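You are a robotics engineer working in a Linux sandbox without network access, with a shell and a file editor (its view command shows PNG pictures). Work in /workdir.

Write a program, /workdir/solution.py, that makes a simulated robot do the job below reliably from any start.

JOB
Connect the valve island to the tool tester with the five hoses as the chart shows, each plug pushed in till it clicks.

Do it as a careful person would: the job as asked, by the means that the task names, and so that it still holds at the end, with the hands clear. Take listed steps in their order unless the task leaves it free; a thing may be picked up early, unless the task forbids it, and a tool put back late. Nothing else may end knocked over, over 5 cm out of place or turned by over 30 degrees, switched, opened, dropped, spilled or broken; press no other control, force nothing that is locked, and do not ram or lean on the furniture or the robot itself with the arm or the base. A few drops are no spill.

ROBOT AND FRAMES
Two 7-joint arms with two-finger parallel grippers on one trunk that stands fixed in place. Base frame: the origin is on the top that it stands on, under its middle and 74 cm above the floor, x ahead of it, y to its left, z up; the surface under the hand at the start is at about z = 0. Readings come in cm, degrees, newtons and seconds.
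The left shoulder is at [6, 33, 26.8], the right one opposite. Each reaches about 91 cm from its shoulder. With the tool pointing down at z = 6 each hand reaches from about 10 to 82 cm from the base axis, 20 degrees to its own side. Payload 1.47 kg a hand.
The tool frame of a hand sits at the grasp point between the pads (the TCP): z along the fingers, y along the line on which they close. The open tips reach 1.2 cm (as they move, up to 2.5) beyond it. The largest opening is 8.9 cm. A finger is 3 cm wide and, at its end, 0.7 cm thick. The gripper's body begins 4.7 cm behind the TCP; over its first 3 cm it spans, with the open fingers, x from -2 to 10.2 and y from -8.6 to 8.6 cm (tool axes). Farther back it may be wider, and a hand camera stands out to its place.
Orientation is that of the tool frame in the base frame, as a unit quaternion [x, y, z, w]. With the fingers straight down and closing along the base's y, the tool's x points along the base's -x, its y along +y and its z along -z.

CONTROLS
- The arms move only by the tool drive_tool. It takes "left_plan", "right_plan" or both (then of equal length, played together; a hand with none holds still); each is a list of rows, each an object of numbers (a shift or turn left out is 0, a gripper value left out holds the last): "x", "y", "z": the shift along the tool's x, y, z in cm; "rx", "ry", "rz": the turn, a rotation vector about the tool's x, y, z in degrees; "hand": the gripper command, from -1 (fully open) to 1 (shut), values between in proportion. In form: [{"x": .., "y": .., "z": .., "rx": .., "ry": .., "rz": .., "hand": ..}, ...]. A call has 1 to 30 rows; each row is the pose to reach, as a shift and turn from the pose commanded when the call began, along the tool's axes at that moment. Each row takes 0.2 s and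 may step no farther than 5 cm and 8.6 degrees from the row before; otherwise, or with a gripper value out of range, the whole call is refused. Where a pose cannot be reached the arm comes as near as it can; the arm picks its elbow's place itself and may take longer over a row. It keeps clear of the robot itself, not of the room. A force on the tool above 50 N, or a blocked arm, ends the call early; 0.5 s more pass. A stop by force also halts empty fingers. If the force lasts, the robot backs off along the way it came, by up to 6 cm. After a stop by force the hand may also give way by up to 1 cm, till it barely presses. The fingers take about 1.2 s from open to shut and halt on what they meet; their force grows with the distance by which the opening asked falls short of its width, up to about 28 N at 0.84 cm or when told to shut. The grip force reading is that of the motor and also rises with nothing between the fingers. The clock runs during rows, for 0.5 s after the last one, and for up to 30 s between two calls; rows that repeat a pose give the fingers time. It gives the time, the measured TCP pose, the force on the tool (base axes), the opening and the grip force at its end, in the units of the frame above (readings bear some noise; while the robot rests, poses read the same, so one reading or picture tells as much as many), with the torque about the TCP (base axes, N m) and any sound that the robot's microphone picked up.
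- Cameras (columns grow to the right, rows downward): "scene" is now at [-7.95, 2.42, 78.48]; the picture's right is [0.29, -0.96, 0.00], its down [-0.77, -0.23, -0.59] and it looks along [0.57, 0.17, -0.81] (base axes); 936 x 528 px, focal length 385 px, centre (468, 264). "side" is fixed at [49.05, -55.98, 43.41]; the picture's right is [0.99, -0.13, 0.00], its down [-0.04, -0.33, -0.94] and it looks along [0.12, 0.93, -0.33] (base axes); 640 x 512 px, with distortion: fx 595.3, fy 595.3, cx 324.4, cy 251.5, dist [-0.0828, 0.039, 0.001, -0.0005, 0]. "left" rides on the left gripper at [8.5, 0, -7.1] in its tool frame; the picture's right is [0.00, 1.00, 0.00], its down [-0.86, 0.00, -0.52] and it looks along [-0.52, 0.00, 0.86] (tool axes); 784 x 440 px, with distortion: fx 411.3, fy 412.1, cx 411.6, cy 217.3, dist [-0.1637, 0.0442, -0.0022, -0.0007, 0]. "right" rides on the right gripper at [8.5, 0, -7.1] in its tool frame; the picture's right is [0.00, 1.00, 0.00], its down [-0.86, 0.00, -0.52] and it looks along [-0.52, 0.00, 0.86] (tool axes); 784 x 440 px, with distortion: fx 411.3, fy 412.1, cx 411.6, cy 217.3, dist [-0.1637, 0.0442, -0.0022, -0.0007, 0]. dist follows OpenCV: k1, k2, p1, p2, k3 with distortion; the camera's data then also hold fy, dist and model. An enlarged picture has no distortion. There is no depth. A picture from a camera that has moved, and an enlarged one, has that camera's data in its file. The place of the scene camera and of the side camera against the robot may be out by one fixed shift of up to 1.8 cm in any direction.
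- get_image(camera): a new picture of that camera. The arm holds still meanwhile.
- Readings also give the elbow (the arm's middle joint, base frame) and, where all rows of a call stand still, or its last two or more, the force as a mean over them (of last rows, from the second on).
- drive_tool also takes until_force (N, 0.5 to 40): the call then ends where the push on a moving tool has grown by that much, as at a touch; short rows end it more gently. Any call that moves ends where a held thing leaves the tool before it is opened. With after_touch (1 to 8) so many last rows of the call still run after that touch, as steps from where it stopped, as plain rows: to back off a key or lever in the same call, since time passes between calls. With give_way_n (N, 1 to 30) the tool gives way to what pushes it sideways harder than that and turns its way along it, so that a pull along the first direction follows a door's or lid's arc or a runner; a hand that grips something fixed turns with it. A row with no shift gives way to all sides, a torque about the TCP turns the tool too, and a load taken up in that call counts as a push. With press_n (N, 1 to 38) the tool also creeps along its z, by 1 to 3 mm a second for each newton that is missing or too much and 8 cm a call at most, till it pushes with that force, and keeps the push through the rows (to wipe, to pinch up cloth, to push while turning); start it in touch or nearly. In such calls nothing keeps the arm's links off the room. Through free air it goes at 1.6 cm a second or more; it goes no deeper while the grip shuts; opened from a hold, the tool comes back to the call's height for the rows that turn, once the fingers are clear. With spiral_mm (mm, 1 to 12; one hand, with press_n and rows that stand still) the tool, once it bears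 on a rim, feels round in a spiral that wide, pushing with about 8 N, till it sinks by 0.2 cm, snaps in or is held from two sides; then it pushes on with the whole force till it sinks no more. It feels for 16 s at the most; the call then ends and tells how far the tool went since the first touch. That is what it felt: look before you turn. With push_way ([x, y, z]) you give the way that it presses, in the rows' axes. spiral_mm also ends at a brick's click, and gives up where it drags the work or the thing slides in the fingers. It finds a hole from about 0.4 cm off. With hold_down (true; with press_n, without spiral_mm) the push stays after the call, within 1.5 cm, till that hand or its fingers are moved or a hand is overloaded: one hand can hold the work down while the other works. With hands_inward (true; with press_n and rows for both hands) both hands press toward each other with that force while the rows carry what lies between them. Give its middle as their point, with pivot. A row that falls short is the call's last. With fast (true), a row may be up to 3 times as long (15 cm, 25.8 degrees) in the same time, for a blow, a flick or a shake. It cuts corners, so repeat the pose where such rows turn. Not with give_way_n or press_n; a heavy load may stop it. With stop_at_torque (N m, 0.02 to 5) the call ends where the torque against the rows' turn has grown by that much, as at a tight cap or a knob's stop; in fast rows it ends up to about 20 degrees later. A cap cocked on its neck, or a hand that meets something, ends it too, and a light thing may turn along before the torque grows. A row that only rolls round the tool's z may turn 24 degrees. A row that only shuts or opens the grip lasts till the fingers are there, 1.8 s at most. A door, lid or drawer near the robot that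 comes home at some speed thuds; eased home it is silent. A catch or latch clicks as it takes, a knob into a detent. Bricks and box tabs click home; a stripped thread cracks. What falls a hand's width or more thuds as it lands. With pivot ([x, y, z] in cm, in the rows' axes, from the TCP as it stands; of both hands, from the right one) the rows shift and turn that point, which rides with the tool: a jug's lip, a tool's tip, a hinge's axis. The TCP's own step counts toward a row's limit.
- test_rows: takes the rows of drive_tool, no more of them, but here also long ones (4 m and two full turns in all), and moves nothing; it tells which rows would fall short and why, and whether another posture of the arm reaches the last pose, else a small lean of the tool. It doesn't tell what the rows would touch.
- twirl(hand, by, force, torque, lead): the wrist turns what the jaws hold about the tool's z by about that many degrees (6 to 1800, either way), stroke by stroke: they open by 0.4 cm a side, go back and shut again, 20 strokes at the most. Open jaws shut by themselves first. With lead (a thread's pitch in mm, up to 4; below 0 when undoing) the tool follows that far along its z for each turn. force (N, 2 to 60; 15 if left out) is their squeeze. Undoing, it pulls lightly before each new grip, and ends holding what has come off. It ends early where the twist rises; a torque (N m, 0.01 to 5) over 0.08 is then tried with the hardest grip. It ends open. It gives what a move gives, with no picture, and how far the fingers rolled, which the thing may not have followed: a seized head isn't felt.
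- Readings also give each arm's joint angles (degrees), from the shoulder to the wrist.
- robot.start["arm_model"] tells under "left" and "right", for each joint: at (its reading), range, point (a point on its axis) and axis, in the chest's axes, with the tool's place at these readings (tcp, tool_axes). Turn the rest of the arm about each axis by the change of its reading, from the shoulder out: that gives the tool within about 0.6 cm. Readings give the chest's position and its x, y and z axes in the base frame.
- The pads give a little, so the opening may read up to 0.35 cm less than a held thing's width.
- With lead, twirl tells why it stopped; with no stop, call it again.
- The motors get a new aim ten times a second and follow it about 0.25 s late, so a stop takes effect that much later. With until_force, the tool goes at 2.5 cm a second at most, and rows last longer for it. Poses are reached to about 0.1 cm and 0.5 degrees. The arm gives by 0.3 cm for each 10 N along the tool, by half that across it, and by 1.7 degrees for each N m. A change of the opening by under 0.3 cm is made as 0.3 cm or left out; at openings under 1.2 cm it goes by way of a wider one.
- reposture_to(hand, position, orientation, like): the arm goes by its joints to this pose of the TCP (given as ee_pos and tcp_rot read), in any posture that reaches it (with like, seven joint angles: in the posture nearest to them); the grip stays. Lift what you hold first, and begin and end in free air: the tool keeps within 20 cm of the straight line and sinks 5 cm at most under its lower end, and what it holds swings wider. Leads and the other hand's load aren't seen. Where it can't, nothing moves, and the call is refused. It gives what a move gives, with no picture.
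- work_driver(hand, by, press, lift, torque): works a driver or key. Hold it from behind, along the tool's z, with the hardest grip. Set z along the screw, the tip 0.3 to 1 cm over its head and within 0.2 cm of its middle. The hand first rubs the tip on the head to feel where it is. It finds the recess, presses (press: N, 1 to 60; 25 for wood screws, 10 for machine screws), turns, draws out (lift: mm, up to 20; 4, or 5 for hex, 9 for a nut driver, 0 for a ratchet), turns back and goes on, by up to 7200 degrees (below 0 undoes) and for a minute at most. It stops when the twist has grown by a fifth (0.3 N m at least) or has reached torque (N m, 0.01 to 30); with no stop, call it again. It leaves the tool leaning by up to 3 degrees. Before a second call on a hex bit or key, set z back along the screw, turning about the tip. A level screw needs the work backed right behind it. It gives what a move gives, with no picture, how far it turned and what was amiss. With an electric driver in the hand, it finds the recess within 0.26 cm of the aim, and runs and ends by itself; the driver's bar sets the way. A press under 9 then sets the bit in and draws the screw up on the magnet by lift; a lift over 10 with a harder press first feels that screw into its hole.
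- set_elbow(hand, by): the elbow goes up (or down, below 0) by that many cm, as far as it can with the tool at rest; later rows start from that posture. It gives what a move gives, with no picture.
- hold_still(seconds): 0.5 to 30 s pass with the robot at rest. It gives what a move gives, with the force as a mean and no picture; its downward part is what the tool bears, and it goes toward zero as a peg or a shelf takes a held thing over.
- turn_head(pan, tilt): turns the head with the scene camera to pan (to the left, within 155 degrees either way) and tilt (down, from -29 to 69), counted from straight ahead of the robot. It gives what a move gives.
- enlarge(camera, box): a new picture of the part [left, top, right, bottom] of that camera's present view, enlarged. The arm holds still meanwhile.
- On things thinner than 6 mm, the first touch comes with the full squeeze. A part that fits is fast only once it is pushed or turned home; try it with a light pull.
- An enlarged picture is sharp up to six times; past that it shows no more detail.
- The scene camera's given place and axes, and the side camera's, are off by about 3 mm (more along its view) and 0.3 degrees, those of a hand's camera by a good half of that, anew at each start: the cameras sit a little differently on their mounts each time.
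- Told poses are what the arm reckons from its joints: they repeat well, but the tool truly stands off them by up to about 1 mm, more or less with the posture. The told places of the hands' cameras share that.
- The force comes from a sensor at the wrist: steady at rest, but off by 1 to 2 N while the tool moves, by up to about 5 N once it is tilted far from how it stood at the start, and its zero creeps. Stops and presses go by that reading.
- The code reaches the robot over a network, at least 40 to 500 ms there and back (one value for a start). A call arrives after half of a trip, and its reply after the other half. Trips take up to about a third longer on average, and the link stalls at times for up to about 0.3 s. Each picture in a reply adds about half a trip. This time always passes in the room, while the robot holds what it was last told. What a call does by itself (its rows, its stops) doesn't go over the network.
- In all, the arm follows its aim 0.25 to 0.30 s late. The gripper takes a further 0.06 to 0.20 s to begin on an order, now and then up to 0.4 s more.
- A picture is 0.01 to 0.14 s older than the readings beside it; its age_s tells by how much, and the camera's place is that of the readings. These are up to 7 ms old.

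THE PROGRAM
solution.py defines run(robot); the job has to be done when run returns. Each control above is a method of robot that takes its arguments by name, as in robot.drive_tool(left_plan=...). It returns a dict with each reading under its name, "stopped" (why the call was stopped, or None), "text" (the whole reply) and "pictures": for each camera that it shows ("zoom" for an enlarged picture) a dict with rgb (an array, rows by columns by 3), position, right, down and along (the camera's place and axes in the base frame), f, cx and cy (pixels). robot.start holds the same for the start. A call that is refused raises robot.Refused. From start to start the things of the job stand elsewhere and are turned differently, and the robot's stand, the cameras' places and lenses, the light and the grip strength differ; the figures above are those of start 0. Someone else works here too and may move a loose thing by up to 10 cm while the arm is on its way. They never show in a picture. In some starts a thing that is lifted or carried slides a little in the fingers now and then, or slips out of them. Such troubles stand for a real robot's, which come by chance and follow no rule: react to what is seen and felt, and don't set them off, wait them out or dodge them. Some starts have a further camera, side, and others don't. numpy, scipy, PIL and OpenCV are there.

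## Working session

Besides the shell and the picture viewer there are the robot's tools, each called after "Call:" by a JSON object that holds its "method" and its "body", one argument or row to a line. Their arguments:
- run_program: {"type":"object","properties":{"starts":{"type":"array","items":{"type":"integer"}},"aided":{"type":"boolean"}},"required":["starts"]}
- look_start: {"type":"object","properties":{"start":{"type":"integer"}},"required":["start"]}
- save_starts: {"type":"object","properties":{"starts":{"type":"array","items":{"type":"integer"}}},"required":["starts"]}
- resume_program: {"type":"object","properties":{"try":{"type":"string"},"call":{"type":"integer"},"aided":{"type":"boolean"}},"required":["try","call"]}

Start 0 reads:
time: 0.0
left_ee_pos: [41.15, 49.1, 31.32]
left_tcp_rot: [0.001, 1.0, 0.0, 0.0]
left_wrist_force: [0.0, 0.0, 0.0]
left_torque: [0.0, 0.0, 0.0]
left_width: 8.88
left_finger_force: 0.0
left_joint angles: [-55.2, -20.3, 25.8, 121.1, 8.9, 77.5, 147.1]
left_elbow: [4.6, 27.0, 55.9]
right_ee_pos: [39.1, 2.88, 39.11]
right_tcp_rot: [0.0, 1.0, 0.0, 0.0]
right_wrist_force: [0.0, 0.0, 0.0]
right_torque: [0.0, 0.0, 0.0]
right_width: 8.88
right_finger_force: 0.0
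right_joint angles: [41.7, 3.5, 5.8, 86.0, -0.3, 90.5, -132.4]
right_elbow: [10.88, -27.89, 55.71]
chest position: [-0.02, -0.0, 26.8]
chest axes: [[1.0, 0.0, 0.0], [0.0, 1.0, 0.0], [0.0, 0.0, 1.0]]
head pan, tilt: [16.7, 53.7]
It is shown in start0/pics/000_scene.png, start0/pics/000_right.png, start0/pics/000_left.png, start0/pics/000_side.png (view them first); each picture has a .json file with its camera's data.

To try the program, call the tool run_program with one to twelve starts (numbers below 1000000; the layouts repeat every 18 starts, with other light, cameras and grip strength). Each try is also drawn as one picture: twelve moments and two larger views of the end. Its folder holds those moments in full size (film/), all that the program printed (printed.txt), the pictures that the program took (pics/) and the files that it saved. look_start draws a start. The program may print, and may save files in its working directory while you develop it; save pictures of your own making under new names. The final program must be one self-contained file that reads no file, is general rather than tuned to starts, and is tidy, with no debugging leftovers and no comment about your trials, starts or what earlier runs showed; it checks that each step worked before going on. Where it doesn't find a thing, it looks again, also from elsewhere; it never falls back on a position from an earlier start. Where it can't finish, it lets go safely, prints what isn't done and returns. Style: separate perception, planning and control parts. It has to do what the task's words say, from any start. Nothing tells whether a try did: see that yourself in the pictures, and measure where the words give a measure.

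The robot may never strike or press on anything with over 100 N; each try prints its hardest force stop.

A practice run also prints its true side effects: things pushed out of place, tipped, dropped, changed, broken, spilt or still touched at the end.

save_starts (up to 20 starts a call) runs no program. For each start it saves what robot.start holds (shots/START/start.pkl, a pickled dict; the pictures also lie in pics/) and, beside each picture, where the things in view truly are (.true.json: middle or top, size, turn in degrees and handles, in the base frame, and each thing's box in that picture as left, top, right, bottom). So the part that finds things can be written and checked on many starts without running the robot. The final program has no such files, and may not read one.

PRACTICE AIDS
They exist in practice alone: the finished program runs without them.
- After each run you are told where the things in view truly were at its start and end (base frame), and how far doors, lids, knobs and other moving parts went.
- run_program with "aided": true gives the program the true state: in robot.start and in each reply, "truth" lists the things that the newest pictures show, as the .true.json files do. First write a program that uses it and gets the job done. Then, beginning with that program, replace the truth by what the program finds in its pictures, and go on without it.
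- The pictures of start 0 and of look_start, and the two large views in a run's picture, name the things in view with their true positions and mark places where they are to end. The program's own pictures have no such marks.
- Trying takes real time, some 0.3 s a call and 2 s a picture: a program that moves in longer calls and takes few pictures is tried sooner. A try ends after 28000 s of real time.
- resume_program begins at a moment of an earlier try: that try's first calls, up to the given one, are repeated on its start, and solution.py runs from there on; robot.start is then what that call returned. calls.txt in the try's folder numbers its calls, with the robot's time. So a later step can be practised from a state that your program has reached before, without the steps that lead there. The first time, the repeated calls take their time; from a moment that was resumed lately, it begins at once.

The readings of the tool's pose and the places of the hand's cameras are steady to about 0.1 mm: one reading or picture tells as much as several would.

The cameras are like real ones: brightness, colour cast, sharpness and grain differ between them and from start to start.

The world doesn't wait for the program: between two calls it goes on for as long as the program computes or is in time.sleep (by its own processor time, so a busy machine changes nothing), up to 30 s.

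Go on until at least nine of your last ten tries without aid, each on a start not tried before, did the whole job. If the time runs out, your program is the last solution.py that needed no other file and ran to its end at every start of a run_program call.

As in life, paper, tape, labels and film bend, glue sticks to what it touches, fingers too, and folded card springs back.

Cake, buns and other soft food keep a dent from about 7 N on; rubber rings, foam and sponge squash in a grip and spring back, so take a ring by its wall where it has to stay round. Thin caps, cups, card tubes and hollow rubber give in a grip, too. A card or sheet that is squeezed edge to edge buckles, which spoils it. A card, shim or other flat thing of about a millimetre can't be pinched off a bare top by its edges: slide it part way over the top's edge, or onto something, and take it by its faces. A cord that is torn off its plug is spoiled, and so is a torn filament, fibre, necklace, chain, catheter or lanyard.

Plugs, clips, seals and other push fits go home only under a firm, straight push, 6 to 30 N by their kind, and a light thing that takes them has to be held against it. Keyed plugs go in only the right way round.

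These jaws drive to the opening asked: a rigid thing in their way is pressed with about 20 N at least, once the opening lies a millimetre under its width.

```bash
cd /workdir; ls -laR . | head -50; cat start0/pics/*.json
```

```text
.:
total 16
drwxr-xr-x  4 agent agent 4096 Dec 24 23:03 .
drwxr-xr-x 22 root  root  4096 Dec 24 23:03 ..
drwxr-xr-x  2 agent agent 4096 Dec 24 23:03 pics
drwxr-xr-x  3 agent agent 4096 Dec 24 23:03 start0

./pics:
total 8
drwxr-xr-x 2 agent agent 4096 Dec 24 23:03 .
drwxr-xr-x 4 agent agent 4096 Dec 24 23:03 ..

./start0:
total 12
drwxr-xr-x 3 agent agent 4096 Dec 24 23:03 .
drwxr-xr-x 4 agent agent 4096 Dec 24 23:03 ..
drwxr-xr-x 2 agent agent 4096 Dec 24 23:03 pics

./start0/pics:
total 2276
drwxr-xr-x 2 agent agent   4096 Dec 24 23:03 .
drwxr-xr-x 3 agent agent   4096 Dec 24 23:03 ..
-rw-r--r-- 1 agent agent    273 Jan  1  1970 000_left.json
-rw-r--r-- 1 agent agent 570531 Jan  1  1970 000_left.png
-rw-r--r-- 1 agent agent    269 Jan  1  1970 000_right.json
-rw-r--r-- 1 agent agent 487887 Jan  1  1970 000_right.png
-rw-r--r-- 1 agent agent    192 Jan  1  1970 000_scene.json
-rw-r--r-- 1 agent agent 705413 Jan  1  1970 000_scene.png
-rw-r--r-- 1 agent agent    272 Jan  1  1970 000_side.json
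-rw-r--r-- 1 agent agent 532313 Jan  1  1970 000_side.png
{"position": [32.61, 49.09, 38.37], "right": [0.0025, 1.0, 0.0009], "down": [0.8558, -0.0027, 0.5173], "along": [0.5173, -0.0005, -0.8558], "f": 411.3, "cx": 411.6, "cy": 217.3, "fy": 412.1, "dist": [-0.1637, 0.0442, -0.0022, -0.0007, 0], "model": "radial", "age_s": 0.019}{"position": [30.63, 2.94, 46.2], "right": [0.0016, 1.0, 0.0012], "down": [0.8565, -0.002, 0.5161], "along": [0.5161, 0.0002, -0.8565], "f": 411.3, "cx": 411.6, "cy": 217.3, "fy": 412.1, "dist": [-0.1637, 0.0442, -0.0022, -0.0007, 0], "model": "radial", "age_s": 0.039}{"position": [-7.95, 2.42, 78.48], "right": [0.288, -0.9576, 0.0], "down": [-0.7715, -0.232, -0.5924], "along": [0.5673, 0.1706, -0.8056], "f": 385.2, "cx": 468.0, "cy": 264.0, "age_s": 0.034}{"position": [49.05, -55.98, 43.41], "right": [0.9916, -0.1294, 0.0], "down": [-0.0432, -0.3309, -0.9427], "along": [0.122, 0.9347, -0.3337], "f": 595.3, "cx": 324.4, "cy": 251.5, "fy": 595.3, "dist": [-0.0828, 0.039, 0.001, -0.0005, 0], "model": "radial", "age_s": 0.032}
```

View /workdir/start0/pics/000_scene.png

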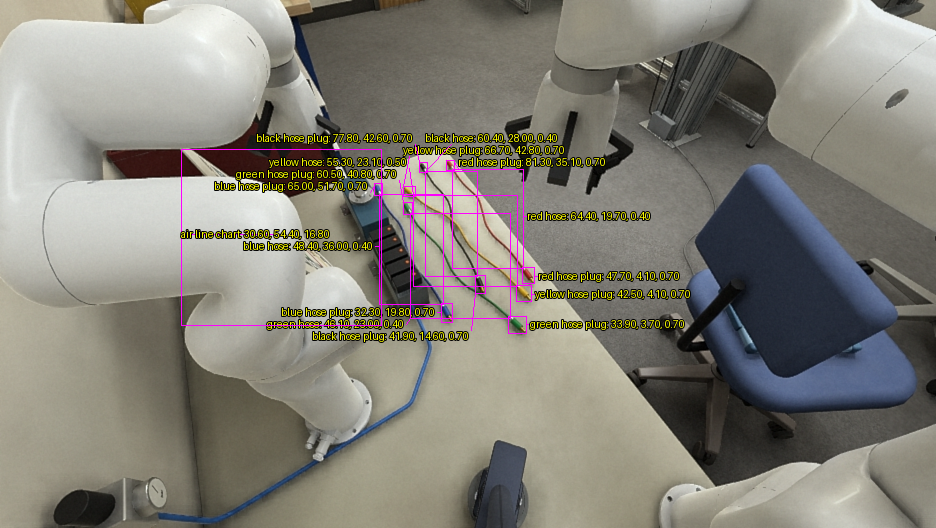

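View /workdir/start0/pics/000_right.png

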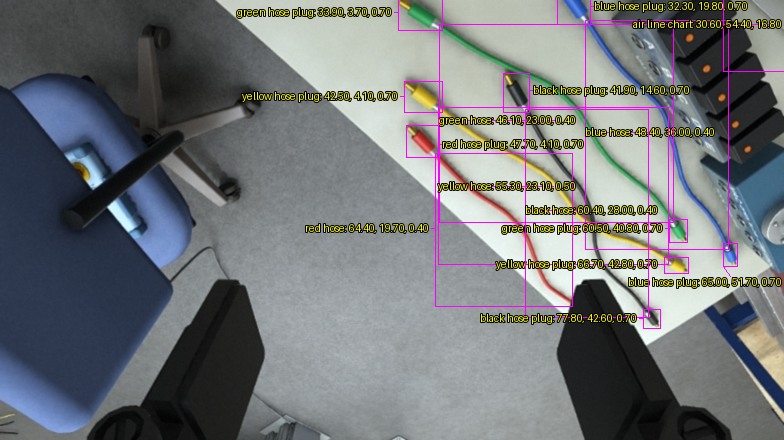

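View /workdir/start0/pics/000_left.png

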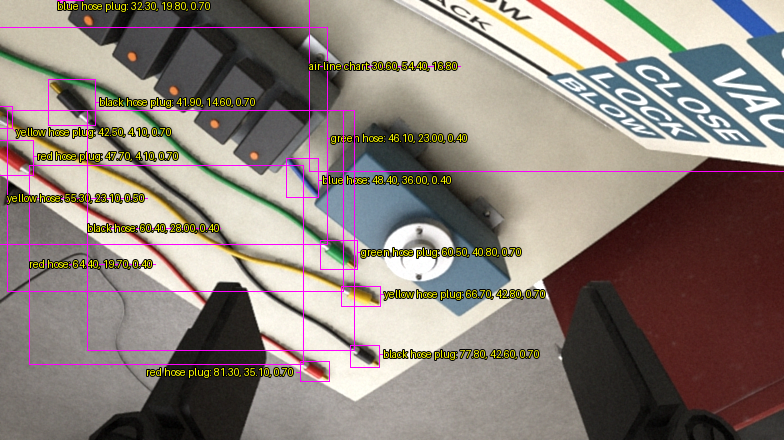

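View /workdir/start0/pics/000_side.png

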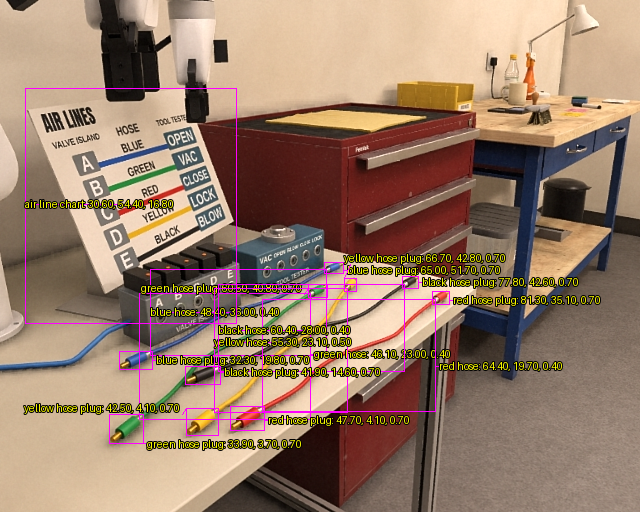

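Call:
{"method": "save_starts", "body": {
  "starts": [0,1,2,3,4,5,6,7,8,9,10,11,12,13,14,15,16,17]
}}

```text
shots/0: start.pkl, pics/000_scene.true.json, pics/000_right.true.json, pics/000_left.true.json, pics/000_side.true.json
shots/1: start.pkl, pics/000_scene.true.json, pics/000_right.true.json, pics/000_left.true.json, pics/000_side.true.json
shots/2: start.pkl, pics/000_scene.true.json, pics/000_right.true.json, pics/000_left.true.json, pics/000_side.true.json
shots/3: start.pkl, pics/000_scene.true.json, pics/000_right.true.json, pics/000_left.true.json, pics/000_side.true.json
shots/4: start.pkl, pics/000_scene.true.json, pics/000_right.true.json, pics/000_left.true.json, pics/000_side.true.json
shots/5: start.pkl, pics/000_scene.true.json, pics/000_right.true.json, pics/000_left.true.json, pics/000_side.true.json
shots/6: start.pkl, pics/000_scene.true.json, pics/000_right.true.json, pics/000_left.true.json, pics/000_side.true.json
shots/7: start.pkl, pics/000_scene.true.json, pics/000_right.true.json, pics/000_left.true.json, pics/000_side.true.json
shots/8: start.pkl, pics/000_scene.true.json, pics/000_right.true.json, pics/000_left.true.json, pics/000_side.true.json
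shots/9: start.pkl, pics/000_scene.true.json, pics/000_right.true.json, pics/000_left.true.json, pics/000_side.true.json
shots/10: start.pkl, pics/000_scene.true.json, pics/000_right.true.json, pics/000_left.true.json, pics/000_side.true.json
shots/11: start.pkl, pics/000_scene.true.json, pics/000_right.true.json, pics/000_left.true.json, pics/000_side.true.json
shots/12: start.pkl, pics/000_scene.true.json, pics/000_right.true.json, pics/000_left.true.json, pics/000_side.true.json
shots/13: start.pkl, pics/000_scene.true.json, pics/000_right.true.json, pics/000_left.true.json, pics/000_side.true.json
shots/14: start.pkl, pics/000_scene.true.json, pics/000_right.true.json, pics/000_left.true.json, pics/000_side.true.json
shots/15: start.pkl, pics/000_scene.true.json, pics/000_right.true.json, pics/000_left.true.json, pics/000_side.true.json
shots/16: start.pkl, pics/000_scene.true.json, pics/000_right.true.json, pics/000_left.true.json, pics/000_side.true.json
shots/17: start.pkl, pics/000_scene.true.json, pics/000_right.true.json, pics/000_left.true.json, pics/000_side.true.json
```

```bash
cd /workdir; nproc; free -g; python3 -c "import sys,numpy,scipy,cv2,PIL;print(sys.version,numpy.__version__,scipy.__version__,cv2.__version__,PIL.__version__)"; pip list 2>/dev/null; fc-list | head -30
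```

```text
2
               total        used        free      shared  buff/cache   available
Mem:               3           0           3           0           0           3
Swap:              0           0           0
3.13.15 (main, Aug  5 2026, 12:25:43) [GCC 15.3.0] 2.3.5 1.16.1 4.12.0 12.3.0bash: fc-list: command not found
```

```bash
cd /workdir; mkdir -p tmp; cat > tmp/sheet.py <<'E'
import sys,cv2,numpy as np
def sheet(files,out,cols,w=None,labels=None):
    ims=[]
    for i,f in enumerate(files):
        im=cv2.imread(f) if isinstance(f,str) else f
        if im is None: continue
        if w: im=cv2.resize(im,(w,int(im.shape[0]*w/im.shape[1])),interpolation=cv2.INTER_AREA if w<im.shape[1] else cv2.INTER_CUBIC)
        im=im.copy()
        t=labels[i] if labels else (f[-34:] if isinstance(f,str) else str(i))
        cv2.putText(im,t,(4,14),0,0.45,(0,0,0),3);cv2.putText(im,t,(4,14),0,0.45,(0,255,255),1)
        ims.append(im)
    H=max(i.shape[0] for i in ims);W=max(i.shape[1] for i in ims)
    rows=(len(ims)+cols-1)//cols
    o=np.zeros((rows*H,cols*W,3),np.uint8)
    for k,im in enumerate(ims):
        o[k//cols*H:k//cols*H+im.shape[0],k%cols*W:k%cols*W+im.shape[1]]=im
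    cv2.imwrite(out,o)
if __name__=='__main__':
    sheet(sys.argv[4:],sys.argv[1],int(sys.argv[2]),int(sys.argv[3]) or None)
E
python3 tmp/sheet.py tmp/a.jpg 3 640 shots/{0,1,2,3,4,5,6,7,8}/pics/000_scene.png;python3 tmp/sheet.py tmp/b.jpg 3 640 shots/{9,10,11,12,13,14,15,16,17}/pics/000_scene.png; python3 tmp/sheet.py tmp/c.jpg 3 640 shots/{0,1,2,3,4,5,6,7,8}/pics/000_side.png
```

```text
(no output)
```

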